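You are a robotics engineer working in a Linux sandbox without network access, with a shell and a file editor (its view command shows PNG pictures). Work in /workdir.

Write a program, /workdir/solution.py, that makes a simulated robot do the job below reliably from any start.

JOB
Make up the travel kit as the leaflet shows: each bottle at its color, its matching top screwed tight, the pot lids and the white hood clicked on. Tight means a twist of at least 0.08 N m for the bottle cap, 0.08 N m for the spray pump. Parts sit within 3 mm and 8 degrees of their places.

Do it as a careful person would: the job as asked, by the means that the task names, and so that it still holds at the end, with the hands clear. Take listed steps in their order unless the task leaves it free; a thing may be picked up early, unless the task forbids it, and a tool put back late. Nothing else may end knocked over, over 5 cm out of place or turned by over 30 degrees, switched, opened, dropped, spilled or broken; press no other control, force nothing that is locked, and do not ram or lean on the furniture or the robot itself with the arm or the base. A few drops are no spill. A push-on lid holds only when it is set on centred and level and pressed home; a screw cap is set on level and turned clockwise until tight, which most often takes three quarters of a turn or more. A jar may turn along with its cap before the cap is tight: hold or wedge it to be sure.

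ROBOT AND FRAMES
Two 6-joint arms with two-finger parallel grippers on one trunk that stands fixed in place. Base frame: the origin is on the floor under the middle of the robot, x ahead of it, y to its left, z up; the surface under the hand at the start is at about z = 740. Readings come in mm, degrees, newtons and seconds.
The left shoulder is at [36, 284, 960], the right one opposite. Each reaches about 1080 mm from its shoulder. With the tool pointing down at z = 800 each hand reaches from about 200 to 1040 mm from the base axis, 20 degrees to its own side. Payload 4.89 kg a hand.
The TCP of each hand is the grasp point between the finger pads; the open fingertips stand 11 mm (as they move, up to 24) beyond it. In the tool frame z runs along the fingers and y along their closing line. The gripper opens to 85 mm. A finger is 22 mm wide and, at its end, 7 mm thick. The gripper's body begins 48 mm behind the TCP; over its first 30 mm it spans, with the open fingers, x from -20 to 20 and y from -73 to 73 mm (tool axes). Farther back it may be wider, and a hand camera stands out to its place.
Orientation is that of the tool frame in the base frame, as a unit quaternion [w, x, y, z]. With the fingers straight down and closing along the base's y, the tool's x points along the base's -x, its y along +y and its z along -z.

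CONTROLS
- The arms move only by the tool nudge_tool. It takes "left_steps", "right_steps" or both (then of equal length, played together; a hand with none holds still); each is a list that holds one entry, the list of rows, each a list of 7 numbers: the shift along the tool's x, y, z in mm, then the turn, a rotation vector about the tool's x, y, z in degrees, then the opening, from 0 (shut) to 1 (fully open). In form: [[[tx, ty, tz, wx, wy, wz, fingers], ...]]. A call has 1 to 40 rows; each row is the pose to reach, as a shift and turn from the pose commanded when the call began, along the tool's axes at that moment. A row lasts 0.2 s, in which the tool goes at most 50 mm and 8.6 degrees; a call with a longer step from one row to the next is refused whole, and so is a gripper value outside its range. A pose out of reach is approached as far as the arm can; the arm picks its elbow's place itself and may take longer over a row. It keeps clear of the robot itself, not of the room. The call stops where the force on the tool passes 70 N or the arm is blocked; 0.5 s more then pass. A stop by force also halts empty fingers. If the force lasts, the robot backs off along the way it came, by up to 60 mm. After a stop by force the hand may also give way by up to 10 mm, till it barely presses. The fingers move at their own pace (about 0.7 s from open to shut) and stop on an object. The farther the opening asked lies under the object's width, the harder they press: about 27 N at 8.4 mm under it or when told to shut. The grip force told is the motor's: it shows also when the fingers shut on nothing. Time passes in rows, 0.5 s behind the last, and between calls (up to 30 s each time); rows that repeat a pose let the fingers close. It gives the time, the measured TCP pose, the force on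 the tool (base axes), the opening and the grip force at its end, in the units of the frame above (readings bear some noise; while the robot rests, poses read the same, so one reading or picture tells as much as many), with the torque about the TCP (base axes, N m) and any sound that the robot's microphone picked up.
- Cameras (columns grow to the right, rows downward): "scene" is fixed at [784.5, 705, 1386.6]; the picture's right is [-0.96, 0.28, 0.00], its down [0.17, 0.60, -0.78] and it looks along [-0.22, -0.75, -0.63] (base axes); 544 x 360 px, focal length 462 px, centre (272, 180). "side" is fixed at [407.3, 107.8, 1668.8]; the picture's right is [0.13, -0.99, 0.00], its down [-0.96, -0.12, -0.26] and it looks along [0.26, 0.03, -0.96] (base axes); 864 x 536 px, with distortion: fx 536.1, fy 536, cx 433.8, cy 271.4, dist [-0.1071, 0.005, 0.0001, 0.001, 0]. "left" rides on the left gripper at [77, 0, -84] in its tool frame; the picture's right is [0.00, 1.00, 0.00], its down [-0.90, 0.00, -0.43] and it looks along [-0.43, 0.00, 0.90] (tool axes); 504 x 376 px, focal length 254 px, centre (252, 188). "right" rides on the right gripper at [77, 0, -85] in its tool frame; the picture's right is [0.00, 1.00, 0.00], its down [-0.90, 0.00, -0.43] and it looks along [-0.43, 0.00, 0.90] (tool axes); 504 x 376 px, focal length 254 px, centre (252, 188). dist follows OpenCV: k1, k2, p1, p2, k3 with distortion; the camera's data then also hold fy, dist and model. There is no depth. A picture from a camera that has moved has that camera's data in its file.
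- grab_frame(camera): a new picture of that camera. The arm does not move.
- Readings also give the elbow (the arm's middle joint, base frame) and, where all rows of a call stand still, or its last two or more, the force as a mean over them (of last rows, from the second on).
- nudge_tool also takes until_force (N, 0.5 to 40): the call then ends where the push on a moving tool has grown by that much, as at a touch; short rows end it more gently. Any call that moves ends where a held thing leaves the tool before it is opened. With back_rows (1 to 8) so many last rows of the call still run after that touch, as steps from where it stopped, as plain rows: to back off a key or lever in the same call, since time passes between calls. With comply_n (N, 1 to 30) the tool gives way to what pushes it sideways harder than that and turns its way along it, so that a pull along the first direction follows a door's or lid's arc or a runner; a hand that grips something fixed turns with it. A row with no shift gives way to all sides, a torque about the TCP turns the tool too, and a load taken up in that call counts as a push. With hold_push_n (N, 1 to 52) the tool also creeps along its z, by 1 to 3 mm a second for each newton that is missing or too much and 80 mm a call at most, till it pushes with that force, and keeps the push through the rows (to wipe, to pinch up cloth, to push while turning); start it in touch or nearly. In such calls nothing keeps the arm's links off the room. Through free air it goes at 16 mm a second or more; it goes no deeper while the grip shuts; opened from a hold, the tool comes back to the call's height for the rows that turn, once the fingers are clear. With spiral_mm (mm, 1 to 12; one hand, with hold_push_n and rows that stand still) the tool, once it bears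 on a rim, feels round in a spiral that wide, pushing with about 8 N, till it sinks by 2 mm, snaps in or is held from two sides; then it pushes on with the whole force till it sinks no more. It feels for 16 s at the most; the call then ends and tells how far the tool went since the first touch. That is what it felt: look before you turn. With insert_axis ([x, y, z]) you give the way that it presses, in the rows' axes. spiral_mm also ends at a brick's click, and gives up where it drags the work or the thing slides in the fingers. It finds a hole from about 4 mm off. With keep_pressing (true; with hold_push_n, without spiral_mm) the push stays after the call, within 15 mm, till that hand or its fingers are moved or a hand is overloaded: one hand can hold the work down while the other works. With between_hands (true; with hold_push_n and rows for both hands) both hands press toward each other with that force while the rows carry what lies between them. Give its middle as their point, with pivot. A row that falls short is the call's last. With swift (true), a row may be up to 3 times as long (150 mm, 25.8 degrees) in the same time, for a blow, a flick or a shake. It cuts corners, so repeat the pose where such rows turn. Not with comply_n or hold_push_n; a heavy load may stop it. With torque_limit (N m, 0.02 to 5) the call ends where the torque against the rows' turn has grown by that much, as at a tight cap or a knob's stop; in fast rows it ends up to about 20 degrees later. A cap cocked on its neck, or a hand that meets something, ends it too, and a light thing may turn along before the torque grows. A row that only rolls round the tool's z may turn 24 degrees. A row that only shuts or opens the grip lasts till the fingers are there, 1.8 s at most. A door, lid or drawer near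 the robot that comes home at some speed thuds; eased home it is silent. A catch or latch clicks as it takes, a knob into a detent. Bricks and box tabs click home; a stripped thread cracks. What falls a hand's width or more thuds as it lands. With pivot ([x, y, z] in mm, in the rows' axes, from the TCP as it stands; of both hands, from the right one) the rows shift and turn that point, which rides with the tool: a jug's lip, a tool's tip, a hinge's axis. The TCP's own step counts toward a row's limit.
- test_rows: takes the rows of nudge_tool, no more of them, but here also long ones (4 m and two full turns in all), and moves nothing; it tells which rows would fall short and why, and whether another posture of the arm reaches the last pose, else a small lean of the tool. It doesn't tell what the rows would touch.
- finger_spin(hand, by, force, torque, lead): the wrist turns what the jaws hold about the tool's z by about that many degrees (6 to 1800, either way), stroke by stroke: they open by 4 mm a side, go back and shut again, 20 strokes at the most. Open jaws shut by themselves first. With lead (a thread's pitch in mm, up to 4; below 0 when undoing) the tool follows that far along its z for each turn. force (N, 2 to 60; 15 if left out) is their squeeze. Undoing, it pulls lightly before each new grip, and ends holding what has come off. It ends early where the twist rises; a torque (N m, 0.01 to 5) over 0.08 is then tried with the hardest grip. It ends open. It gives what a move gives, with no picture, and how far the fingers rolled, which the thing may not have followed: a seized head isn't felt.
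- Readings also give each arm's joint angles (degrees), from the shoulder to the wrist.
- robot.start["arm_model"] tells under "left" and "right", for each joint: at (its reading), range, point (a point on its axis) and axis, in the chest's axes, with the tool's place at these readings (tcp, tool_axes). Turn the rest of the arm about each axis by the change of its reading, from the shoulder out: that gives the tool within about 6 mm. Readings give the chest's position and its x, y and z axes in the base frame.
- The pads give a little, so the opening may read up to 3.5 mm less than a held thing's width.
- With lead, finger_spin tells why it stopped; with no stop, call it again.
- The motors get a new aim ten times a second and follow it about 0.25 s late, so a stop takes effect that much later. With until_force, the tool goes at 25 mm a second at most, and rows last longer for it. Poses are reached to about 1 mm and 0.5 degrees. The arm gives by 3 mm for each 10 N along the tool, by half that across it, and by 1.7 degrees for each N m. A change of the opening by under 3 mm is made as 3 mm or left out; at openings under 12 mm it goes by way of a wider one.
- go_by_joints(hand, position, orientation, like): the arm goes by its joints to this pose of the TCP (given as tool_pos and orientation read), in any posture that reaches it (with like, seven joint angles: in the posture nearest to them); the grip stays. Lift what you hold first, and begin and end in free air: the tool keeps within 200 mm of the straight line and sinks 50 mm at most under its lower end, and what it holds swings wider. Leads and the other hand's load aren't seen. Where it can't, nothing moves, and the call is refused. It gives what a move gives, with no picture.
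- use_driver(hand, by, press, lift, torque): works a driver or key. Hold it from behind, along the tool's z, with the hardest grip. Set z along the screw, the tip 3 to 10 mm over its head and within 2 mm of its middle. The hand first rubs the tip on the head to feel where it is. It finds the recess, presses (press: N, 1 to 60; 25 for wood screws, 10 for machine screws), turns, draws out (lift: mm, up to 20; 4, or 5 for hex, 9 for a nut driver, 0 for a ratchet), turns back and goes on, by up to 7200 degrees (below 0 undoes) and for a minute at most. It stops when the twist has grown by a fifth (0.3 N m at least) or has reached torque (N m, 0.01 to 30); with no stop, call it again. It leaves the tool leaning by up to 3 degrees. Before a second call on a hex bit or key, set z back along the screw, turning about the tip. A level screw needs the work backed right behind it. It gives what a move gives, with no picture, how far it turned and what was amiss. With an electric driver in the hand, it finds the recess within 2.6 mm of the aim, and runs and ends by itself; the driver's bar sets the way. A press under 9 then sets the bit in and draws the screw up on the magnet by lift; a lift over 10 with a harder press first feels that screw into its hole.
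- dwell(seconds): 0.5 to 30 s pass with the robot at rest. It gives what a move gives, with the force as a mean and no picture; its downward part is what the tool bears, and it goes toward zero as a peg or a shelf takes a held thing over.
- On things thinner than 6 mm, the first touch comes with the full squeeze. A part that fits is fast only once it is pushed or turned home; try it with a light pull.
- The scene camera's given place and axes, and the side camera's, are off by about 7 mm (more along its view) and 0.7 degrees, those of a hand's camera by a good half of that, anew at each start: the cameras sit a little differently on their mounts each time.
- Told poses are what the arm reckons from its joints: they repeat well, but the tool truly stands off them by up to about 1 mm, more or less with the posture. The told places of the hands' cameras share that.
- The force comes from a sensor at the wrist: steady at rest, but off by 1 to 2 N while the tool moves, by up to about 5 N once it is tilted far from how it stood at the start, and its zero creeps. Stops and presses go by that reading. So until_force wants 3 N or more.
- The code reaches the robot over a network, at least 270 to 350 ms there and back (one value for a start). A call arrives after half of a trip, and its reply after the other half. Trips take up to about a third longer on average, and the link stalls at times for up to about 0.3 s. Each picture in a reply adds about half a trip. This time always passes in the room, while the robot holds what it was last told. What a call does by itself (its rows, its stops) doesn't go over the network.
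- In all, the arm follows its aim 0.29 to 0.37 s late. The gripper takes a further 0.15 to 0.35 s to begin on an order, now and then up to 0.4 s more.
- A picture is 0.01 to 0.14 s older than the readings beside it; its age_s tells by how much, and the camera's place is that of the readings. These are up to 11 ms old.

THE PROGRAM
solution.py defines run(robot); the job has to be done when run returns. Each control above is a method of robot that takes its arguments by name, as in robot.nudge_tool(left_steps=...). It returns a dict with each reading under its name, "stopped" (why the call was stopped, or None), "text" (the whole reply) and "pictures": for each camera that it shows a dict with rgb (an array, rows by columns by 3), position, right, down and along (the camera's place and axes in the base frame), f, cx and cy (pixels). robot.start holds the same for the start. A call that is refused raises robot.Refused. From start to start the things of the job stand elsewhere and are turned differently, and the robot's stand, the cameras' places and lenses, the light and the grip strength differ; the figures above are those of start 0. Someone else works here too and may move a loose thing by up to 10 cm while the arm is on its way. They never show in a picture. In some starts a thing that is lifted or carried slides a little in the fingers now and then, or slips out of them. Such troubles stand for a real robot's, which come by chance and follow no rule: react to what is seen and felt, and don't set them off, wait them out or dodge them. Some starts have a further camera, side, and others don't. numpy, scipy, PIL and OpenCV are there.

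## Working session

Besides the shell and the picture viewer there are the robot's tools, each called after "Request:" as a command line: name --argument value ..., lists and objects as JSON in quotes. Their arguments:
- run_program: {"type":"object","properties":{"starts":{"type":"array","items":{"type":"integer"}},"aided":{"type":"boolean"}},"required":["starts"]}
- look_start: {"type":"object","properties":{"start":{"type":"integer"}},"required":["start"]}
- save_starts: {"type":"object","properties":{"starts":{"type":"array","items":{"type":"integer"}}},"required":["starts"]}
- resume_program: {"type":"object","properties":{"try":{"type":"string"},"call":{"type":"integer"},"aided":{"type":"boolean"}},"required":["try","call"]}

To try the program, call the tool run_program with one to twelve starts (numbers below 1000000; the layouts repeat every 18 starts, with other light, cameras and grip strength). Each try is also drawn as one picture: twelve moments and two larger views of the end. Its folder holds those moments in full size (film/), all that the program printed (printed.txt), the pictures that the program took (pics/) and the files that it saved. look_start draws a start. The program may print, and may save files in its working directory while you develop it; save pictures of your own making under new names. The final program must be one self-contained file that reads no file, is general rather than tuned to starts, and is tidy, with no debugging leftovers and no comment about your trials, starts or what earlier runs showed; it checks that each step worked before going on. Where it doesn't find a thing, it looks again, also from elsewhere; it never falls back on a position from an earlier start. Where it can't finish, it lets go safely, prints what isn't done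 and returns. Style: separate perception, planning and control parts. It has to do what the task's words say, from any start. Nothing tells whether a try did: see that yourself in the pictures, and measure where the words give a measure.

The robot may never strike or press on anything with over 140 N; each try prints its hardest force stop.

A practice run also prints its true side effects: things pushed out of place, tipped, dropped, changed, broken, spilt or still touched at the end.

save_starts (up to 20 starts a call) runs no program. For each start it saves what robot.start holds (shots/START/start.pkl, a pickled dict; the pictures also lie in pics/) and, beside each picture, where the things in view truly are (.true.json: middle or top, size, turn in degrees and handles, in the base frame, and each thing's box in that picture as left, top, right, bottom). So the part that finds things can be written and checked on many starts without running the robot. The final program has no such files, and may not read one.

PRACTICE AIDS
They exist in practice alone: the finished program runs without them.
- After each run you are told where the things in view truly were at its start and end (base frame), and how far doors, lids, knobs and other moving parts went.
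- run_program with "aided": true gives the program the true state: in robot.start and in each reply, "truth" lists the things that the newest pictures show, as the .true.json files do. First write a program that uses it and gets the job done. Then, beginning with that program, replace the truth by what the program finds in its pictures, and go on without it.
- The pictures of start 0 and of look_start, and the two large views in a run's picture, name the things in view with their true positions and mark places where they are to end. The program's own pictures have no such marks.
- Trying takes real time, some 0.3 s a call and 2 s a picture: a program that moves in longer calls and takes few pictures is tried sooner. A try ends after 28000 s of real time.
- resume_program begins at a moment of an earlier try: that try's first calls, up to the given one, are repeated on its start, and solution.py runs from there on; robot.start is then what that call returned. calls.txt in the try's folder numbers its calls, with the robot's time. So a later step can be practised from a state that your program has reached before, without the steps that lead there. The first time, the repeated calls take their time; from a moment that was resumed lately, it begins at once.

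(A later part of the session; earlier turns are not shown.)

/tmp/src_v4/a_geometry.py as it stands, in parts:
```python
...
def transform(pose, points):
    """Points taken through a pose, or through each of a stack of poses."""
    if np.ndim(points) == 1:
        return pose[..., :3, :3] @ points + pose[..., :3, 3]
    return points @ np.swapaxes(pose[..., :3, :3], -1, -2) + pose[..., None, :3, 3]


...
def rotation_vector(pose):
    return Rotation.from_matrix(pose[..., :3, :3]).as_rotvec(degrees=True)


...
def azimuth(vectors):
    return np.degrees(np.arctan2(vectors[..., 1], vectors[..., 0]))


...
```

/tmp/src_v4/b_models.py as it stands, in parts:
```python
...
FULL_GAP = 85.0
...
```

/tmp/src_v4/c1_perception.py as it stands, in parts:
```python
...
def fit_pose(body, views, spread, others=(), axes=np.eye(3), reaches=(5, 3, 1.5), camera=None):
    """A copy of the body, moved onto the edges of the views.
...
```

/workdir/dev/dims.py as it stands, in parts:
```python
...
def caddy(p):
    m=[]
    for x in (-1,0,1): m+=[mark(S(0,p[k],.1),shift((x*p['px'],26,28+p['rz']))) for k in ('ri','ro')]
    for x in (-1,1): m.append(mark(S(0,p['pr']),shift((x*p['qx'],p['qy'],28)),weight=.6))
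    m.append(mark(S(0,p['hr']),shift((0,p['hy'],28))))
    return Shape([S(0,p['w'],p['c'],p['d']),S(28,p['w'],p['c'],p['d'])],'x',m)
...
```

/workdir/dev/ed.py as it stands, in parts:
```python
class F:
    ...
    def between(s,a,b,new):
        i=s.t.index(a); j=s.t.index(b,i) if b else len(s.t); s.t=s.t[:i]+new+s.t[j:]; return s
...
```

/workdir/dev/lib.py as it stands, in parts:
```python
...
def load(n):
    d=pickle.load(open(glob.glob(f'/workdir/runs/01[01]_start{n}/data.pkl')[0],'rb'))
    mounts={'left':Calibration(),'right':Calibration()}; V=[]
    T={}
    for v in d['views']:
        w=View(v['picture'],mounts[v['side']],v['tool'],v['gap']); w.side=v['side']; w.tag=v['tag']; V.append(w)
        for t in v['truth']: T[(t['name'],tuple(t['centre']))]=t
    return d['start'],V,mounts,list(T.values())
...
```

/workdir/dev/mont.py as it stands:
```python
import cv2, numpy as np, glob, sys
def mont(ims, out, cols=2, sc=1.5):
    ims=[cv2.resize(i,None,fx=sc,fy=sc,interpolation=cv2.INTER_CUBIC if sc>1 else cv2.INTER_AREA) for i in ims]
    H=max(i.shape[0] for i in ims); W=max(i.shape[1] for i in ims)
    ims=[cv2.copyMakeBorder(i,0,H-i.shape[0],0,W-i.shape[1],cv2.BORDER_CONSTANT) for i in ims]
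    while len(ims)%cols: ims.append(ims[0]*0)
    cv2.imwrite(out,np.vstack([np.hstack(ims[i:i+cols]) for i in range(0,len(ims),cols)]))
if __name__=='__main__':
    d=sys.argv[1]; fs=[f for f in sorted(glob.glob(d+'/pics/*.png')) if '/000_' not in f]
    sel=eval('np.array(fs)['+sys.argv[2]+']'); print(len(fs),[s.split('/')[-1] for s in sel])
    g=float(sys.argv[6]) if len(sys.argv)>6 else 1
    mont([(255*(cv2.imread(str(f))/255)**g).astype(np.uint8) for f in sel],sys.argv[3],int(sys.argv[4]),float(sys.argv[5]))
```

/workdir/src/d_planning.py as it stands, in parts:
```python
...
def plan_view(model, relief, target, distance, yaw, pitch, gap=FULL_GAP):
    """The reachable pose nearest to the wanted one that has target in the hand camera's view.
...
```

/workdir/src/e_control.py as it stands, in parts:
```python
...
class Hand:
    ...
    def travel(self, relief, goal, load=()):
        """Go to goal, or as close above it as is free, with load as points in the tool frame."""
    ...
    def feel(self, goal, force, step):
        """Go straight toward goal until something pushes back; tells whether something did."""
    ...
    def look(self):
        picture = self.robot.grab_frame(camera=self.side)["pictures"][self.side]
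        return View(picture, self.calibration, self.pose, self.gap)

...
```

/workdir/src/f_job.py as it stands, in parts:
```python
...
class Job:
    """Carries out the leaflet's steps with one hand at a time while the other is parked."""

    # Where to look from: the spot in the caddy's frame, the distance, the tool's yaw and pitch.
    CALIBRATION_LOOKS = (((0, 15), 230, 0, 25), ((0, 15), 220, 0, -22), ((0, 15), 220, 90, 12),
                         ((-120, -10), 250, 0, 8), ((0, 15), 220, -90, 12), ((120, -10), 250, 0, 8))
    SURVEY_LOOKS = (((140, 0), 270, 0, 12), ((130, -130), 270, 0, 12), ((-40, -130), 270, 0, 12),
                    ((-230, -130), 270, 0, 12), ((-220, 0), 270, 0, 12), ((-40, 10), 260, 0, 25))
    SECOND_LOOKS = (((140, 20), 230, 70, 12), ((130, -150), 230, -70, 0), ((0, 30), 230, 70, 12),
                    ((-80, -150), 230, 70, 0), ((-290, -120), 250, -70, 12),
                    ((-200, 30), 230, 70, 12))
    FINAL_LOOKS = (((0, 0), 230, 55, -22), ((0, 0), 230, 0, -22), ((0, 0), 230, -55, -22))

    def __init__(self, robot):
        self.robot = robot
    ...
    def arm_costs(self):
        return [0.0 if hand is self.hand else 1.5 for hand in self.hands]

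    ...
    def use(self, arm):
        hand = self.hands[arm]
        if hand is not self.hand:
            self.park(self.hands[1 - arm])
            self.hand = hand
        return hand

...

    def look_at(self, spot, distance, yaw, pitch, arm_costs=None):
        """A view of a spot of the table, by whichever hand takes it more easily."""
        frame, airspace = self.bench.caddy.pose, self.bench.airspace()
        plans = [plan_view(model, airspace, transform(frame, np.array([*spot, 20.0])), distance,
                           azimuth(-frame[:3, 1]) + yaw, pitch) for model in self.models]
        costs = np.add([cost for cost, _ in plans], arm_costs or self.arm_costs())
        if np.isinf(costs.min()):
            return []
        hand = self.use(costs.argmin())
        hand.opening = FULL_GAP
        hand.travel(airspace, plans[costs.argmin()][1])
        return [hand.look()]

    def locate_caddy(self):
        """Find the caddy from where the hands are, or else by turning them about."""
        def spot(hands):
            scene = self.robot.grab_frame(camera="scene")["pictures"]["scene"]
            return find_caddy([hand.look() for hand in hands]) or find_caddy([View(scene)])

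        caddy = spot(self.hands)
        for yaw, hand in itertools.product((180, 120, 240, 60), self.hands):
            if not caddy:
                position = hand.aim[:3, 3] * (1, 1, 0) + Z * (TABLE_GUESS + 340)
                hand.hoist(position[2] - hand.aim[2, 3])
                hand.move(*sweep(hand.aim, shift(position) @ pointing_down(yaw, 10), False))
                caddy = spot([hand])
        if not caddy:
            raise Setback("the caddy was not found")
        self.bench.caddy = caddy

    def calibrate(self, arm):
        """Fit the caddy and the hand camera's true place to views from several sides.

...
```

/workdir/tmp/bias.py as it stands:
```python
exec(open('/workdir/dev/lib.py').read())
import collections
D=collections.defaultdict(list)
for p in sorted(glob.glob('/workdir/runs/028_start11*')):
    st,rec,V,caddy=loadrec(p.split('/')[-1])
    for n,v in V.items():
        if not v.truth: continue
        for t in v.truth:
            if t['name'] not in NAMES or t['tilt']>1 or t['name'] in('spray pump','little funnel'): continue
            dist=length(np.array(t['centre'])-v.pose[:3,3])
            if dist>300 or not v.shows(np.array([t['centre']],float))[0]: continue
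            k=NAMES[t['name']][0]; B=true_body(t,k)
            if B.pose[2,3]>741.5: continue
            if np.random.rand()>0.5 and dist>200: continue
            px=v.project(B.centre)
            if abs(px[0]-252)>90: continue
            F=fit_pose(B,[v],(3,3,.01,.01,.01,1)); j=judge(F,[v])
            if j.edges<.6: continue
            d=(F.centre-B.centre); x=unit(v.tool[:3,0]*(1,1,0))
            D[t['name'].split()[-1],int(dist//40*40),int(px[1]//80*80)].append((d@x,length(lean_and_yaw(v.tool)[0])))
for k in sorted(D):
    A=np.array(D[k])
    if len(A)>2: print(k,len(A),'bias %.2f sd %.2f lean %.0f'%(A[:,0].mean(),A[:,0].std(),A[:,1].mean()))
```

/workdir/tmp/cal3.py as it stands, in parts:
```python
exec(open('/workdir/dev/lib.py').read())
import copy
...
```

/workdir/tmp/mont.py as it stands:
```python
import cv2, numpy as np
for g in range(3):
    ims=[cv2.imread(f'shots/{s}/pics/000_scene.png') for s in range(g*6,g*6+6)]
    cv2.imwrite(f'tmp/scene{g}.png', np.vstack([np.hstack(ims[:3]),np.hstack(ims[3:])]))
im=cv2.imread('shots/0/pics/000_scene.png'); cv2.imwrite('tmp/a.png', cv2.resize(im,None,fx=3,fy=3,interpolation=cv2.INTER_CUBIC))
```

```bash
cd /workdir; sed -n 1,175p src/d_planning.py; grep -n "def pointing_down" -A8 src/*.py; grep -n "TALLEST_PART\|^LOOK_HEIGHT" src/*.py
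```

```text
# ======================================================================================
# Planning
# ======================================================================================

TALLEST_PART = 95.0


class Setback(Exception):
    """An attempt did not work out; the message says what was seen or felt."""


class Relief:
    """The heights of what stands on the table, widened by several margins.

    It is drawn in the caddy's frame. The leaflets lean back behind the caddy, and the next work
    place begins beyond the scrap tray; both are kept clear of as a whole.
    """

    MARGINS, TABLE = (1.5, 4, 8, 16), 2.0
    ORIGIN, SIZE = np.array([-520, -420]), (1000, 900)
    LEAFLET_FOOT, LEAFLET_SLOPE, LEAFLET_TOP, WALL = 98, 1.96, 270, 330
    NEIGHBOUR, NEIGHBOUR_TOP = -375, 190

    def __init__(self, frame, bodies=(), floor=0.0):
        self.to_map = inverse(frame)
        self.floor = floor
        x, y = np.arange(self.SIZE[0]) + self.ORIGIN[0], np.arange(self.SIZE[1]) + self.ORIGIN[1]
        self.layers = []
        for margin in self.MARGINS:
            behind = np.clip((y + margin - self.LEAFLET_FOOT) * self.LEAFLET_SLOPE, self.TABLE,
                             self.LEAFLET_TOP + margin) + 1000 * (y > self.WALL)
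            beside = self.NEIGHBOUR_TOP * (x < self.NEIGHBOUR + margin)
            self.layers.append(np.maximum.outer(beside, behind).astype(np.float32))
        for body in [Body(FENCE, frame), *bodies]:
            self._draw(body)

    def _cells(self, points):
        cells = np.rint(points[..., :2] - self.ORIGIN).astype(int)
        return np.clip(cells, 0, np.subtract(self.SIZE, 1))

    def _draw(self, body):
        points = transform(self.to_map @ body.pose, body.shape.dense_skin)
        cells = self._cells(points)
        low = np.maximum(cells.min(0) - 18, 0)
        high = np.minimum(cells.max(0) + 19, self.SIZE)
        patch = np.full(high - low, -99, np.float32)
        np.maximum.at(patch, tuple((cells - low).T), points[:, 2])
        for margin, layer in zip(self.MARGINS, self.layers):
            disc = cv2.getStructuringElement(cv2.MORPH_ELLIPSE, (2 * int(margin + 0.5) + 1,) * 2)
            window = layer[low[0]:high[0], low[1]:high[1]]
            np.maximum(window, cv2.dilate(patch, disc) + 0.6 * margin, out=window)

    def overlap(self, points, level=-1):
        """How far each set of points would have to rise to be clear by that level's margin."""
        return self._overlaps(points, [level])[0]

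    def crowding(self, points):
        """How close each set of points comes to things; infinite where it would touch them."""
        touch, *nearness = self._overlaps(points, range(len(self.MARGINS)))
        costs = np.array([4, 1.5, 0.6]) @ ramp(np.array(nearness), 0, 12)
        return np.where(touch > 0, np.inf, costs)

    def _overlaps(self, points, levels):
        points = transform(self.to_map, points)
        cells = self._cells(points) @ (self.SIZE[1], 1)
        return [(np.maximum(self.layers[level].take(cells), self.floor) - points[..., 2]).max(-1)
                for level in levels]

    def room(self, spots):
        """How far the bare table reaches round each spot."""
        bare = np.uint8(self.layers[0] <= self.TABLE)
        cells = self._cells(transform(self.to_map, spots))
        return cv2.distanceTransform(bare, cv2.DIST_L2, 5)[cells[:, 0], cells[:, 1]]


def rise_needed(model, relief, tools, carried):
    """How far each tool pose must rise for the hand, its load and the arm to pass freely."""
    return np.maximum(relief.overlap(transform(tools, carried)),
                      relief.overlap(model.link_points(tools)) + 15)


def sweep(start, goal, long_way):
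    """Tool poses from start to goal, with the yaw turned the short or the long way round."""
    (lean_a, yaw_a), (lean_b, yaw_b) = lean_and_yaw(start), lean_and_yaw(goal)
    spin = wrapped(yaw_b - yaw_a)
    spin -= long_way * np.copysign(360, spin)
    way = goal[:3, 3] - start[:3, 3]
    count = int(max(length(way) / 28, np.hypot(spin, length(lean_b - lean_a)) / 7.5)) + 1
    return np.array([shift(start[:3, 3] + t * way) @ turn(lean_a + t * (lean_b - lean_a))
                     @ pointing_down(yaw_a + t * spin) for t in np.linspace(0, 1, count + 1)])


def plan_route(model, relief, start, goal, carried):
    """Poses that lead up from start, over everything in between, and to goal or above it."""
    halfway = shift(model.base + (480, 0, 60)) @ pointing_down(180)
    for stops in ([start, goal], [start, halfway, goal]):
        for ways in itertools.product((False, True), repeat=len(stops) - 1):
            tools = np.concatenate([sweep(*leg) for leg in zip(stops, stops[1:], ways)])
            heights = tools[:, 2, 3] + rise_needed(model, relief, tools, carried)
            heights = np.maximum(heights, min(start[2, 3], goal[2, 3]))
            padded = np.pad(heights, 1, mode="edge")
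            heights = np.max([padded[:-2], heights, padded[2:]], axis=0)
            heights[[0, -1]] = np.maximum(heights[[0, -1]], tools[[0, -1], 2, 3])
            hump = np.minimum(np.maximum.accumulate(heights),
                              np.maximum.accumulate(heights[::-1])[::-1])
            tools[:, 2, 3] = np.maximum(hump, tools[:, 2, 3])
            rolls = model.solve(tools)[0][:, -1]
            least = min(model.slack(start[None])[0], 0) - 5
            if model.slack(tools).min() > least and np.abs(np.diff(rolls)).max() < 60:
                return [tools[0], *tools]
    raise Setback("there is no clear way for the arm")


def plan_view(model, relief, target, distance, yaw, pitch, gap=FULL_GAP):
    """The reachable pose nearest to the wanted one that has target in the hand camera's view.

    Gives how much it differs from the wish, and the pose.
    """
    aim = transform(CAMERA_ON_TOOL, unit(np.array([0, -0.16, 1])) * distance)
    options = list(itertools.product(range(-165, 181, 15), (-35, -22, -10, 0, 12, 25, 38)))
    tools = np.array([shift(target) @ pointing_down(yaw + a, b) @ shift(-aim) for a, b in options])
    rises = np.maximum(rise_needed(model, relief, tools, gripper_points(gap)), 0)
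    tools[:, 2, 3] += rises
    costs = np.array([abs(a) / 30 + abs(b - pitch) / 15 for a, b in options]) + rises / 20
    costs[model.slack(tools) < 4] = np.inf
    return costs.min(), tools[costs.argmin()]


def plan_parking(model, relief):
    """A pose beside the robot where the hand is out of the other arm's way and view."""
    tools = np.array([shift(model.base + model.PARKING + X * ahead) @ pointing_down(180)
                      for ahead in (0, -40, 40)])
    return tools[np.argmin(rise_needed(model, relief, tools, gripper_points(FULL_GAP)) > 0)]


MAX_LEAN = 56.0
LOOK_HEIGHT = 55.0
SPARE_AREA = ((-320, 185), (-170, 50))


@lru_cache(maxsize=None)
def grasps_on(shape, hold):
    """Tool poses in a part's frame that pinch the hold and nothing wider, and how poor each is."""
    tip, span = fingertip(hold.width), hold.high - hold.low
    if hold.by_ends:
        return np.array([shift(shape.middle) @ turn(X, side) @ shift(Z * (depth - tip))
                         for side in (90, -90) for depth in (6, 0)]), np.array([1.0, 2.0] * 2)
    pitches = [pitch for pitch in range(-180, 180, 5) if pitch % 15 == 0 or 30 < pitch % 90 < 60]
    heights = np.arange(hold.low - 7.5, hold.high + 8, 2 if span < 30 else 4)
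    places = np.array([shift((x, 0, z)) for x in range(-12, 13, 2) for z in heights])
    turns = np.array([pointing_down(0, pitch) @ shift(-Z * tip) for pitch in pitches])
    poses = (places[:, None] @ turns).reshape(-1, 4, 4)
    axis = np.linspace(hold.low, hold.high, 40)
    x, _, z = transform(inverse(poses), axis[:, None] * Z).T
    pinched = (np.abs(x) < 9) & (z < tip - 2) & (z > tip - 36)
    count = pinched.sum(axis=0) + 1e-6
    contact = span * count / len(axis)
    costs = (14 / contact + np.abs(np.sum(x * pinched, axis=0)) / count / 7
             + np.abs(axis @ pinched / count - shape.middle[2]) / 60
             + 0.7 * (np.abs(poses[:, 0, 2] * poses[:, 2, 2]) > 0.01))
    x, y, z = transform(inverse(poses), shape.coarse_skin).T
    too_wide = (np.abs(x) < 14) & (z < tip + 3) & (np.abs(y) > hold.width / 2 + 0.5)
    too_deep = (np.abs(x) < 23) & (z < tip - 42)
    good = (contact > 3.5) & ~np.any(too_wide | too_deep, axis=0)
    return poses[good], costs[good]


def symmetric_poses(shape, pose):
    """The poses in which a shape fills the same space as at pose."""
    if not shape.is_round:
        return np.array([pose @ turn(Z, roll) for roll in range(0, 360, 90)])
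    level = azimuth(pose[2, :3])
    return np.array([pose @ turn(Z, level + roll) for roll in range(0, 360, 15)])

src/a_geometry.py:89:def pointing_down(yaw, pitch=0.0):
src/a_geometry.py-90-    """A tool pose with the fingers down and the camera toward yaw, pitched about the tool's y."""
src/a_geometry.py-91-    return turn(Z, yaw) @ turn(X, 180) @ turn(Y, pitch)
src/a_geometry.py-92-
src/a_geometry.py-93-
src/a_geometry.py-94-def lean_and_yaw(tool):
src/a_geometry.py-95-    """Split a tool's orientation into a lean away from straight down and a yaw."""
src/a_geometry.py-96-    lean = swing(-Z, tool[:3, 2])
src/a_geometry.py-97-    return lean, azimuth((turn(-lean) @ tool)[:3, 0])
src/d_planning.py:6:TALLEST_PART = 95.0
src/d_planning.py:138:LOOK_HEIGHT = 55.0
src/f_job.py:83:        heights.append(POT.shape.height if self.surveyed and self.all_found else TALLEST_PART)
```

```bash
cd /workdir; python3 - <<'E'
import sys; sys.path.insert(0,'/workdir/dev'); from ed import F
with F('f_job.py') as f:
    f.between('    def look_at(self','    def locate_caddy','''    def look_at(self, spot, distance, yaw, pitch, arm_costs=None, closely=False):
        """A view of a spot of the table, by whichever hand takes it more easily.

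        To look closely the hand leaves the airspace, so that is only for spots known to be free.
        """
        frame, airspace = self.bench.caddy.pose, self.bench.airspace()
        relief = self.bench.relief() if closely else airspace
        plans = [plan_view(model, relief, transform(frame, np.array([*spot, 20.0])), distance,
                           azimuth(-frame[:3, 1]) + yaw, pitch) for model in self.models]
        costs = np.add([cost for cost, _ in plans], arm_costs or self.arm_costs())
        if np.isinf(costs.min()):
            return []
        hand, tool = self.use(costs.argmin()), plans[costs.argmin()][1]
        hand.opening = FULL_GAP
        hand.travel(airspace, tool)
        if closely:
            hand.feel(tool, 5, 5)
        return [hand.look()]

''')
    f.rep('''    SURVEY_LOOKS =''','''    CLOSE_LOOKS = (((0, -10), 135, 0, 0), ((-15, 0), 135, 90, 0))
    SURVEY_LOOKS =''')
    f.rep('''        self.bench.caddy = caddy
        return caddy, views
''','''        self.bench.caddy = caddy
        views += [view for look in self.CLOSE_LOOKS for view in self.look_at(*look, only, True)]
        return fit_pose(caddy, views, (2, 2, 2, 0.001, 0.001, 1), camera=camera), views
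''')
E
sed -n '/def look_at/,/def views_from/p' src/f_job.py; python3 dev/build.py dev/hook.py
```

```text
    def look_at(self, spot, distance, yaw, pitch, arm_costs=None, closely=False):
        """A view of a spot of the table, by whichever hand takes it more easily.

        To look closely the hand leaves the airspace, so that is only for spots known to be free.
        """
        frame, airspace = self.bench.caddy.pose, self.bench.airspace()
        relief = self.bench.relief() if closely else airspace
        plans = [plan_view(model, relief, transform(frame, np.array([*spot, 20.0])), distance,
                           azimuth(-frame[:3, 1]) + yaw, pitch) for model in self.models]
        costs = np.add([cost for cost, _ in plans], arm_costs or self.arm_costs())
        if np.isinf(costs.min()):
            return []
        hand, tool = self.use(costs.argmin()), plans[costs.argmin()][1]
        hand.opening = FULL_GAP
        hand.travel(airspace, tool)
        if closely:
            hand.feel(tool, 5, 5)
        return [hand.look()]

    def locate_caddy(self):
        """Find the caddy from where the hands are, or else by turning them about."""
        def spot(hands):
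            scene = self.robot.grab_frame(camera="scene")["pictures"]["scene"]
            return find_caddy([hand.look() for hand in hands]) or find_caddy([View(scene)])

        caddy = spot(self.hands)
        for yaw, hand in itertools.product((180, 120, 240, 60), self.hands):
            if not caddy:
                position = hand.aim[:3, 3] * (1, 1, 0) + Z * (TABLE_GUESS + 340)
                hand.hoist(position[2] - hand.aim[2, 3])
                hand.move(*sweep(hand.aim, shift(position) @ pointing_down(yaw, 10), False))
                caddy = spot([hand])
        if not caddy:
            raise Setback("the caddy was not found")
        self.bench.caddy = caddy

    def calibrate(self, arm):
        """Fit the caddy and the hand camera's true place to views from several sides.

        Gives the caddy and those views.
        """
        only = [0 if other == arm else np.inf for other in range(2)]
        camera = self.hands[arm].calibration = Calibration()
        views = [view for look in self.CALIBRATION_LOOKS for view in self.look_at(*look, only)]
        caddy = find_caddy(views[:1]) or find_caddy(views[1:])
        if not caddy:
            raise Setback("the caddy does not show from close by")
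        caddy = fit_pose(caddy, views, (8, 8, 8, 0.01, 0.01, 3), camera=camera,
                         reaches=(16, 12, 8, 5, 3, 1.5))
        for view in views:
            del view.clear
        camera.grey = caddy_grey(caddy, views)
        if judge(caddy, views).edges < CONVINCING:
            raise Setback("the hand camera could not be calibrated")
        self.bench.caddy = caddy
        views += [view for look in self.CLOSE_LOOKS for view in self.look_at(*look, only, True)]
        return fit_pose(caddy, views, (2, 2, 2, 0.001, 0.001, 1), camera=camera), views

    def calibrate_both(self):
        """Calibrate both hand cameras, so that they agree on the table's height."""
        results = [self.calibrate(arm) for arm in (1, 0)]
        height = np.mean([caddy.pose[2, 3] for caddy, _ in results])
        for caddy, views in results:
            caddy.pose = raised(caddy.pose, height - caddy.pose[2, 3])
            self.bench.caddy = fit_pose(caddy, views, (2, 2, 0.001, 0.001, 0.001, 1),
                                        camera=views[0].calibration)

    def get_bearings(self):
        """Find the caddy and calibrate both hand cameras on it; tells whether that worked."""
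        for _ in range(3):
            try:
                self.locate_caddy()
                self.calibrate_both()
                return True
            except Setback as setback:
                print(f"Setting up: {setback}")
        return False

    def views_from(self, looks, extra_yaw=0):
```

Request:
run_program --starts '[102,113,117,119,120,121]' --aided true

```text
start 102: the program ran to its end; ended at 1120 s after 460 calls; force stops 0; side effects: none; picture: runs/029_start102/film.png
truly, at the start (base frame, mm): square shampoo bottle middle [829.0, -19.0, 779.0], turned -35.0 degrees; square lotion bottle middle [723.0, -8.0, 779.0], turned 123.0 degrees; square spray bottle middle [784.0, -63.0, 779.0], turned -38.0 degrees; little pot middle [736.0, 95.0, 753.0], turned -156.0 degrees; little pot middle [632.0, -55.0, 753.0], turned -38.0 degrees; little funnel middle [799.0, 45.0, 762.0], turned 47.0 degrees; bottle cap middle [546.0, -230.0, 748.0], turned -61.0 degrees; bottle cap middle [666.0, 37.0, 748.0], turned -153.0 degrees; spray pump middle [618.0, -242.0, 753.0], turned -119.0 degrees; pump hood middle [648.0, -275.0, 752.0], turned -147.0 degrees; pot lid middle [495.0, -107.0, 746.0], turned -153.0 degrees; pot lid middle [447.0, -174.0, 746.0], turned -159.0 degrees; kit caddy middle [684.0, -148.0, 754.0], turned -135.0 degrees; travel kit leaflet middle [821.0, -296.0, 873.0], turned -136.0 degrees
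truly, at the end (base frame, mm): square shampoo bottle middle [740.0, -127.0, 785.0], turned -45.0 degrees; square lotion bottle middle [702.0, -165.0, 785.0], turned -135.0 degrees; square spray bottle middle [664.0, -204.0, 785.0], turned 136.0 degrees; little pot middle [625.0, -165.0, 771.0], turned 61.0 degrees; little pot middle [699.0, -88.0, 771.0], turned -174.0 degrees; little funnel middle [661.0, -126.0, 775.0], turned 4.0 degrees; bottle cap middle [740.0, -127.0, 821.0], turned -95.0 degrees; bottle cap middle [702.0, -165.0, 821.0], turned -73.0 degrees; spray pump middle [664.0, -204.0, 804.0], turned 135.0 degrees; pump hood middle [664.0, -204.0, 842.0], turned -96.0 degrees; pot lid middle [699.0, -88.0, 784.0], turned 170.0 degrees; pot lid middle [625.0, -165.0, 784.0], turned 102.0 degrees
teal bottle: stopped in row 6 (right hand): the held thing left the tool
teal bottle: stopped in row 20 (right hand): the held thing left the tool
pink bottle: stopped in row 6 (right hand): the held thing left the tool
The travel kit is made up.
cpu 55

start 113: the program ran to its end; ended at 808 s after 305 calls; force stops 0; side effects: none; picture: runs/029_start113/film.png
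truly, at the start (base frame, mm): square shampoo bottle middle [776.0, 138.0, 779.0], turned -131.0 degrees; square lotion bottle middle [641.0, 148.0, 779.0], turned 178.0 degrees; square spray bottle middle [689.0, 86.0, 779.0], turned -140.0 degrees; little pot middle [578.0, 292.0, 753.0], turned 126.0 degrees; little pot middle [587.0, 190.0, 753.0], turned 75.0 degrees; little funnel middle [715.0, 173.0, 762.0], turned -25.0 degrees; bottle cap middle [346.0, -2.0, 748.0], turned -14.0 degrees; bottle cap middle [486.0, 119.0, 748.0], turned -60.0 degrees; spray pump middle [473.0, -146.0, 788.0], turned -135.0 degrees; pump hood middle [538.0, -109.0, 752.0], turned -129.0 degrees; pot lid middle [408.0, 52.0, 746.0], turned -159.0 degrees; pot lid middle [454.0, -46.0, 746.0], turned -139.0 degrees; travel kit leaflet middle [717.0, -110.0, 873.0], turned -135.0 degrees; kit caddy middle [578.0, 29.0, 754.0], turned -135.0 degrees; filter cap middle [877.0, 342.0, 884.0], turned -70.0 degrees; scrap tray middle [806.0, 229.0, 753.0], turned -135.0 degrees
truly, at the end (base frame, mm): square shampoo bottle middle [633.0, 50.0, 785.0], turned -45.0 degrees; square lotion bottle middle [595.0, 12.0, 785.0], turned -46.0 degrees; square spray bottle middle [557.0, -27.0, 785.0], turned 45.0 degrees; little pot middle [517.0, 13.0, 771.0], turned -33.0 degrees; little pot middle [594.0, 89.0, 771.0], turned -26.0 degrees; little funnel middle [555.0, 51.0, 775.0], turned 6.0 degrees; bottle cap middle [633.0, 50.0, 821.0], turned 113.0 degrees; bottle cap middle [595.0, 12.0, 821.0], turned 97.0 degrees; spray pump middle [557.0, -27.0, 804.0], turned -167.0 degrees; pump hood middle [557.0, -27.0, 842.0], turned -92.0 degrees; pot lid middle [594.0, 89.0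, 784.0], turned 112.0 degrees; pot lid middle [517.0, 13.0, 784.0], turned -77.0 degrees
The travel kit is made up.
cpu 28

start 117: the program ran to its end; ended at 855 s after 320 calls; force stops 0; side effects: none; picture: runs/029_start117/film.png
truly, at the start (base frame, mm): square shampoo bottle middle [838.0, 136.0, 779.0], turned -131.0 degrees; square lotion bottle middle [787.0, 103.0, 779.0], turned -140.0 degrees; square spray bottle middle [817.0, 56.0, 779.0], turned -127.0 degrees; little pot middle [677.0, 130.0, 753.0], turned -179.0 degrees; little pot middle [592.0, 161.0, 753.0], turned -69.0 degrees; little funnel middle [741.0, 200.0, 762.0], turned 155.0 degrees; bottle cap middle [540.0, 14.0, 748.0], turned -73.0 degrees; bottle cap middle [504.0, 52.0, 748.0], turned 17.0 degrees; spray pump middle [566.0, -62.0, 753.0], turned 179.0 degrees; pump hood middle [617.0, -121.0, 752.0], turned -148.0 degrees; pot lid middle [582.0, 70.0, 746.0], turned -170.0 degrees; pot lid middle [450.0, -16.0, 746.0], turned 23.0 degrees; travel kit leaflet middle [813.0, -140.0, 873.0], turned -136.0 degrees; kit caddy middle [684.0, -6.0, 754.0], turned -135.0 degrees; filter cap middle [983.0, 307.0, 884.0], turned -70.0 degrees
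truly, at the end (base frame, mm): square shampoo bottle middle [740.0, 14.0, 785.0], turned -46.0 degrees; square lotion bottle middle [702.0, -24.0, 785.0], turned -45.0 degrees; square spray bottle middle [664.0, -63.0, 785.0], turned 45.0 degrees; little pot middle [700.0, 54.0, 771.0], turned 44.0 degrees; little pot middle [624.0, -24.0, 771.0], turned 123.0 degrees; little funnel middle [662.0, 16.0, 775.0], turned -173.0 degrees; bottle cap middle [740.0, 14.0, 821.0], turned 157.0 degrees; bottle cap middle [702.0, -24.0, 821.0], turned -14.0 degrees; spray pump middle [664.0, -63.0, 804.0], turned 133.0 degrees; pump hood middle [664.0, -63.0, 842.0], turned -33.0 degrees; pot lid middle [700.0, 54.0, 784.0], turned 88.0 degrees; pot lid middle [624.0, -24.0, 784.0], turned -57.0 degrees
hood: the hood is not where it was
The travel kit is made up.
cpu 35

start 119: the program ran to its end; ended at 891 s after 329 calls; force stops 0; side effects: none; picture: runs/029_start119/film.png
truly, at the start (base frame, mm): square shampoo bottle middle [864.0, -21.0, 779.0], turned -120.0 degrees; square lotion bottle middle [732.0, 47.0, 779.0], turned -72.0 degrees; square spray bottle middle [768.0, -16.0, 779.0], turned -104.0 degrees; little pot middle [681.0, 83.0, 753.0], turned 35.0 degrees; little pot middle [653.0, -6.0, 753.0], turned 154.0 degrees; little funnel middle [792.0, 123.0, 762.0], turned -167.0 degrees; bottle cap middle [481.0, -110.0, 748.0], turned 151.0 degrees; bottle cap middle [531.0, -220.0, 748.0], turned 78.0 degrees; spray pump middle [579.0, -323.0, 788.0], turned -135.0 degrees; pump hood middle [645.0, -286.0, 752.0], turned -136.0 degrees; pot lid middle [527.0, -70.0, 746.0], turned -94.0 degrees; pot lid middle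 [463.0, -184.0, 746.0], turned -148.0 degrees; travel kit leaflet middle [823.0, -287.0, 873.0], turned -135.0 degrees; kit caddy middle [684.0, -148.0, 754.0], turned -135.0 degrees; filter cap middle [983.0, 165.0, 884.0], turned -70.0 degrees
truly, at the end (base frame, mm): square shampoo bottle middle [740.0, -125.0, 785.0], turned -45.0 degrees; square lotion bottle middle [701.0, -164.0, 785.0], turned 44.0 degrees; square spray bottle middle [663.0, -203.0, 785.0], turned 43.0 degrees; little pot middle [624.0, -163.0, 771.0], turned 63.0 degrees; little pot middle [701.0, -87.0, 771.0], turned -15.0 degrees; little funnel middle [662.0, -124.0, 775.0], turned 170.0 degrees; bottle cap middle [740.0, -125.0, 821.0], turned 94.0 degrees; bottle cap middle [701.0, -164.0, 821.0], turned -12.0 degrees; spray pump middle [663.0, -203.0, 804.0], turned -59.0 degrees; pump hood middle [663.0, -203.0, 842.0], turned -179.0 degrees; pot lid middle [701.0, -87.0, 784.0], turned -160.0 degrees; pot lid middle [624.0, -163.0, 784.0], turned 44.0 degrees
pot: the pot is not where it was
The travel kit is made up.
cpu 33

start 120: the program ran to its end; ended at 815 s after 305 calls; force stops 0; side effects: none; picture: runs/029_start120/film.png
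truly, at the start (base frame, mm): square shampoo bottle middle [829.0, -19.0, 779.0], turned -35.0 degrees; square lotion bottle middle [723.0, -8.0, 779.0], turned 123.0 degrees; square spray bottle middle [784.0, -63.0, 779.0], turned -38.0 degrees; little pot middle [736.0, 95.0, 753.0], turned -156.0 degrees; little pot middle [632.0, -55.0, 753.0], turned -38.0 degrees; little funnel middle [799.0, 45.0, 762.0], turned 47.0 degrees; bottle cap middle [546.0, -230.0, 748.0], turned -61.0 degrees; bottle cap middle [666.0, 37.0, 748.0], turned -153.0 degrees; spray pump middle [618.0, -242.0, 753.0], turned -119.0 degrees; pump hood middle [648.0, -275.0, 752.0], turned -147.0 degrees; pot lid middle [495.0, -107.0, 746.0], turned -153.0 degrees; pot lid middle [447.0, -174.0, 746.0], turned -159.0 degrees; travel kit leaflet middle [821.0, -296.0, 873.0], turned -136.0 degrees; kit caddy middle [684.0, -148.0, 754.0], turned -135.0 degrees
truly, at the end (base frame, mm): square shampoo bottle middle [738.0, -128.0, 785.0], turned 45.0 degrees; square lotion bottle middle [700.0, -166.0, 785.0], turned 44.0 degrees; square spray bottle middle [663.0, -204.0, 785.0], turned -46.0 degrees; little pot middle [623.0, -164.0, 771.0], turned 56.0 degrees; little pot middle [699.0, -88.0, 771.0], turned 145.0 degrees; little funnel middle [661.0, -126.0, 775.0], turned 14.0 degrees; bottle cap middle [738.0, -128.0, 821.0], turned -92.0 degrees; bottle cap middle [700.0, -166.0, 821.0], turned 8.0 degrees; spray pump middle [663.0, -204.0, 804.0], turned 133.0 degrees; pump hood middle [663.0, -204.0, 842.0], turned -96.0 degrees; pot lid middle [699.0, -88.0, 784.0], turned 87.0 degrees; pot lid middle [623.0, -164.0, 784.0], turned 99.0 degrees
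The travel kit is made up.
cpu 32

start 121: the program ran to its end; ended at 941 s after 330 calls; force stops 0; side effects: none; picture: runs/029_start121/film.png
truly, at the start (base frame, mm): square shampoo bottle middle [721.0, 108.0, 779.0], turned -133.0 degrees; square lotion bottle middle [616.0, 96.0, 779.0], turned -149.0 degrees; square spray bottle middle [667.0, 48.0, 779.0], turned -127.0 degrees; little pot middle [546.0, 151.0, 753.0], turned -127.0 degrees; little pot middle [465.0, 109.0, 753.0], turned -124.0 degrees; little funnel middle [605.0, 270.0, 762.0], turned -172.0 degrees; bottle cap middle [454.0, -93.0, 748.0], turned 0.0 degrees; bottle cap middle [394.0, -32.0, 748.0], turned 27.0 degrees; spray pump middle [346.0, -110.0, 753.0], turned 169.0 degrees; pump hood middle [482.0, -144.0, 752.0], turned -134.0 degrees; pot lid middle [418.0, 40.0, 746.0], turned 163.0 degrees; pot lid middle [343.0, 15.0, 746.0], turned 68.0 degrees; travel kit leaflet middle [681.0, -145.0, 873.0], turned -135.0 degrees; kit caddy middle [542.0, -6.0, 754.0], turned -135.0 degrees; filter cap middle [842.0, 307.0, 884.0], turned -70.0 degrees; scrap tray middle [771.0, 194.0, 753.0], turned -135.0 degrees
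truly, at the end (base frame, mm): square shampoo bottle middle [597.0, 14.0, 785.0], turned -45.0 degrees; square lotion bottle middle [559.0, -24.0, 785.0], turned -46.0 degrees; square spray bottle middle [521.0, -62.0, 785.0], turned 45.0 degrees; little pot middle [557.0, 53.0, 771.0], turned 71.0 degrees; little pot middle [481.0, -22.0, 771.0], turned -48.0 degrees; little funnel middle [519.0, 16.0, 775.0], turned -174.0 degrees; bottle cap middle [597.0, 14.0, 821.0], turned 103.0 degrees; bottle cap middle [559.0, -24.0, 821.0], turned 167.0 degrees; spray pump middle [521.0, -62.0, 804.0], turned 11.0 degrees; pump hood middle [521.0, -62.0, 842.0], turned 136.0 degrees; pot lid middle [557.0, 53.0, 784.0], turned -56.0 degrees; pot lid middle [481.0, -22.0, 784.0], turned -53.0 degrees
The travel kit is made up.
cpu 42
```

```bash
cd /workdir; export OMP_NUM_THREADS=1; sed -i "s#028_start11\*#029_start*#" tmp/bias.py; python3 tmp/bias.py; cat > tmp/cal2.py <<'E'
exec(open('/workdir/dev/lib.py').read())
for p in sorted(glob.glob('/workdir/runs/02[89]_start*/cal.pkl'),key=lambda p:p.split('_start')[1]):
    c=pickle.load(open(p,'rb')); print(p[14:26],*[np.r_[c[h][0][:3,3],rotation_vector(c[h][0])] for h in('right','left')],c['caddy'][2,3].round(1))
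E
python3 tmp/cal2.py; for d in runs/028_start11[37] runs/029*; do echo $d seeks $(grep -c "  seek" $d/log.txt); done
```

```text
('bottle', 120, 160) 26 bias -0.90 sd 0.76 lean 0
('bottle', 120, 240) 12 bias -1.54 sd 1.02 lean 0
('bottle', 160, 160) 19 bias -0.83 sd 0.77 lean 0
('bottle', 160, 320) 14 bias -1.43 sd 0.97 lean 0
('bottle', 200, 80) 7 bias 0.33 sd 0.50 lean 9
('bottle', 200, 240) 3 bias -0.51 sd 0.75 lean 4
('bottle', 240, 0) 4 bias 0.91 sd 0.42 lean 16
('bottle', 240, 160) 8 bias -0.09 sd 0.77 lean 8
('bottle', 240, 240) 4 bias -0.21 sd 0.33 lean 12
('cap', 120, 80) 4 bias 0.04 sd 0.15 lean 0
('cap', 120, 160) 12 bias 0.07 sd 0.85 lean 0
('cap', 120, 240) 12 bias -0.24 sd 1.08 lean 0
('cap', 160, 160) 10 bias -0.22 sd 0.81 lean 0
('cap', 240, 80) 6 bias 0.72 sd 0.43 lean 6
('cap', 280, 80) 8 bias 0.10 sd 0.57 lean 12
('hood', 120, 80) 4 bias -0.08 sd 0.60 lean 42
('hood', 120, 160) 3 bias -0.39 sd 0.53 lean 0
('hood', 120, 240) 3 bias 0.48 sd 0.43 lean 0
('hood', 160, 0) 5 bias 0.52 sd 0.44 lean 0
('hood', 160, 80) 3 bias -0.41 sd 0.31 lean 0
('hood', 160, 160) 5 bias -0.18 sd 1.00 lean 0
('hood', 200, 80) 3 bias 0.21 sd 0.60 lean 0
('hood', 240, 160) 7 bias 0.09 sd 0.61 lean 5
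('hood', 240, 240) 7 bias -0.79 sd 0.83 lean 10
('hood', 280, 160) 10 bias 0.09 sd 0.77 lean 7
('lid', 120, 160) 11 bias 0.20 sd 0.59 lean 0
('lid', 120, 240) 13 bias 0.51 sd 0.89 lean 0
('lid', 160, 0) 8 bias 0.23 sd 0.41 lean 0
('lid', 160, 160) 10 bias 0.08 sd 0.63 lean 0
('lid', 160, 320) 4 bias -0.97 sd 0.25 lean 0
('lid', 200, 0) 3 bias -0.17 sd 0.14 lean 12
('lid', 240, 80) 3 bias 0.58 sd 0.71 lean 12
('lid', 280, 80) 8 bias -0.03 sd 0.90 lean 12
('pot', 120, 0) 3 bias 0.10 sd 0.25 lean 0
('pot', 120, 160) 14 bias -0.35 sd 0.78 lean 0
('pot', 120, 240) 10 bias -0.23 sd 1.63 lean 0
('pot', 160, 160) 11 bias -0.11 sd 1.09 lean 0
('pot', 240, 0) 4 bias 0.31 sd 0.66 lean 6
('pot', 240, 80) 5 bias 0.23 sd 0.20 lean 12
('pot', 240, 160) 3 bias 0.52 sd 0.45 lean 8
('pot', 280, 0) 5 bias 0.74 sd 0.58 lean 15
('pot', 280, 160) 4 bias -0.40 sd 0.33 lean 12
028_start102 [ 1.07 -3.44 -0.82  0.39  0.21  0.4 ] [ 0.3   3.71  1.96  0.83  0.17 -0.54] 740.0
029_start102 [ 1.05 -4.65 -0.82  0.09  0.24  0.42] [ 0.28  2.01  2.48  0.48  0.17 -0.6 ] 739.3
028_start112 [ 3.5   3.98 -6.19  0.49  0.16 -0.19] [-0.32 -1.22 -3.3   0.59  0.07  0.  ] 739.9
028_start113 [ 1.1   3.88 -0.99  0.54  0.08  0.2 ] [ 1.31  3.02  5.11  0.66 -0.07 -0.28] 739.6
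029_start113 [ 0.66  1.22 -1.18 -0.11  0.19  0.13] [ 0.83  1.52  4.92  0.29  0.02 -0.28] 739.5
028_start114 [-0.01  5.47 -8.7   0.67 -0.03 -0.  ] [-2.97  0.57  2.66  0.09 -0.1   0.19] 740.1
028_start115 [-0.08  2.19  0.01  0.27 -0.18  0.09] [-2.1   0.14 -1.83 -0.13  0.14 -0.2 ] 739.9
028_start116 [-1.85  0.64  1.19  0.14  0.1  -0.04] [ 5.96  4.24 -7.4   0.58  0.59  0.14] 739.7
029_start117 [-2.92  0.04  4.31  0.07 -0.07 -0.43] [-0.21 -1.62  2.47  0.5   0.32 -0.19] 739.9
028_start117 [-2.72  1.99  3.87  0.52 -0.15 -0.46] [ 0.06 -0.04  2.    0.83  0.26 -0.17] 740.3
028_start118 [-0.2  -1.62 -7.56  0.25 -0.07 -0.05] [-1.16 -2.9  -5.17  0.1  -0.2  -0.21] 740.0
029_start119 [-2.04  0.15  1.42  0.29 -0.11  0.22] [-0.87  0.64 -4.24  0.16 -0.31  0.53] 738.9
029_start120 [-0.71  1.38 -8.83 -0.5  -0.02 -0.42] [-1.28 -1.55  0.48  0.23  0.04  0.05] 739.9
029_start121 [ 2.86 -2.7   8.61 -0.2   0.03 -0.04] [ 0.12 -0.04 -2.63 -0.02 -0.29  0.2 ] 739.7
runs/028_start113 seeks 2
runs/028_start117 seeks 4
runs/029_start102 seeks 3
runs/029_start113 seeks 4
runs/029_start117 seeks 4
runs/029_start119 seeks 5
runs/029_start120 seeks 1
runs/029_start121 seeks 5
```

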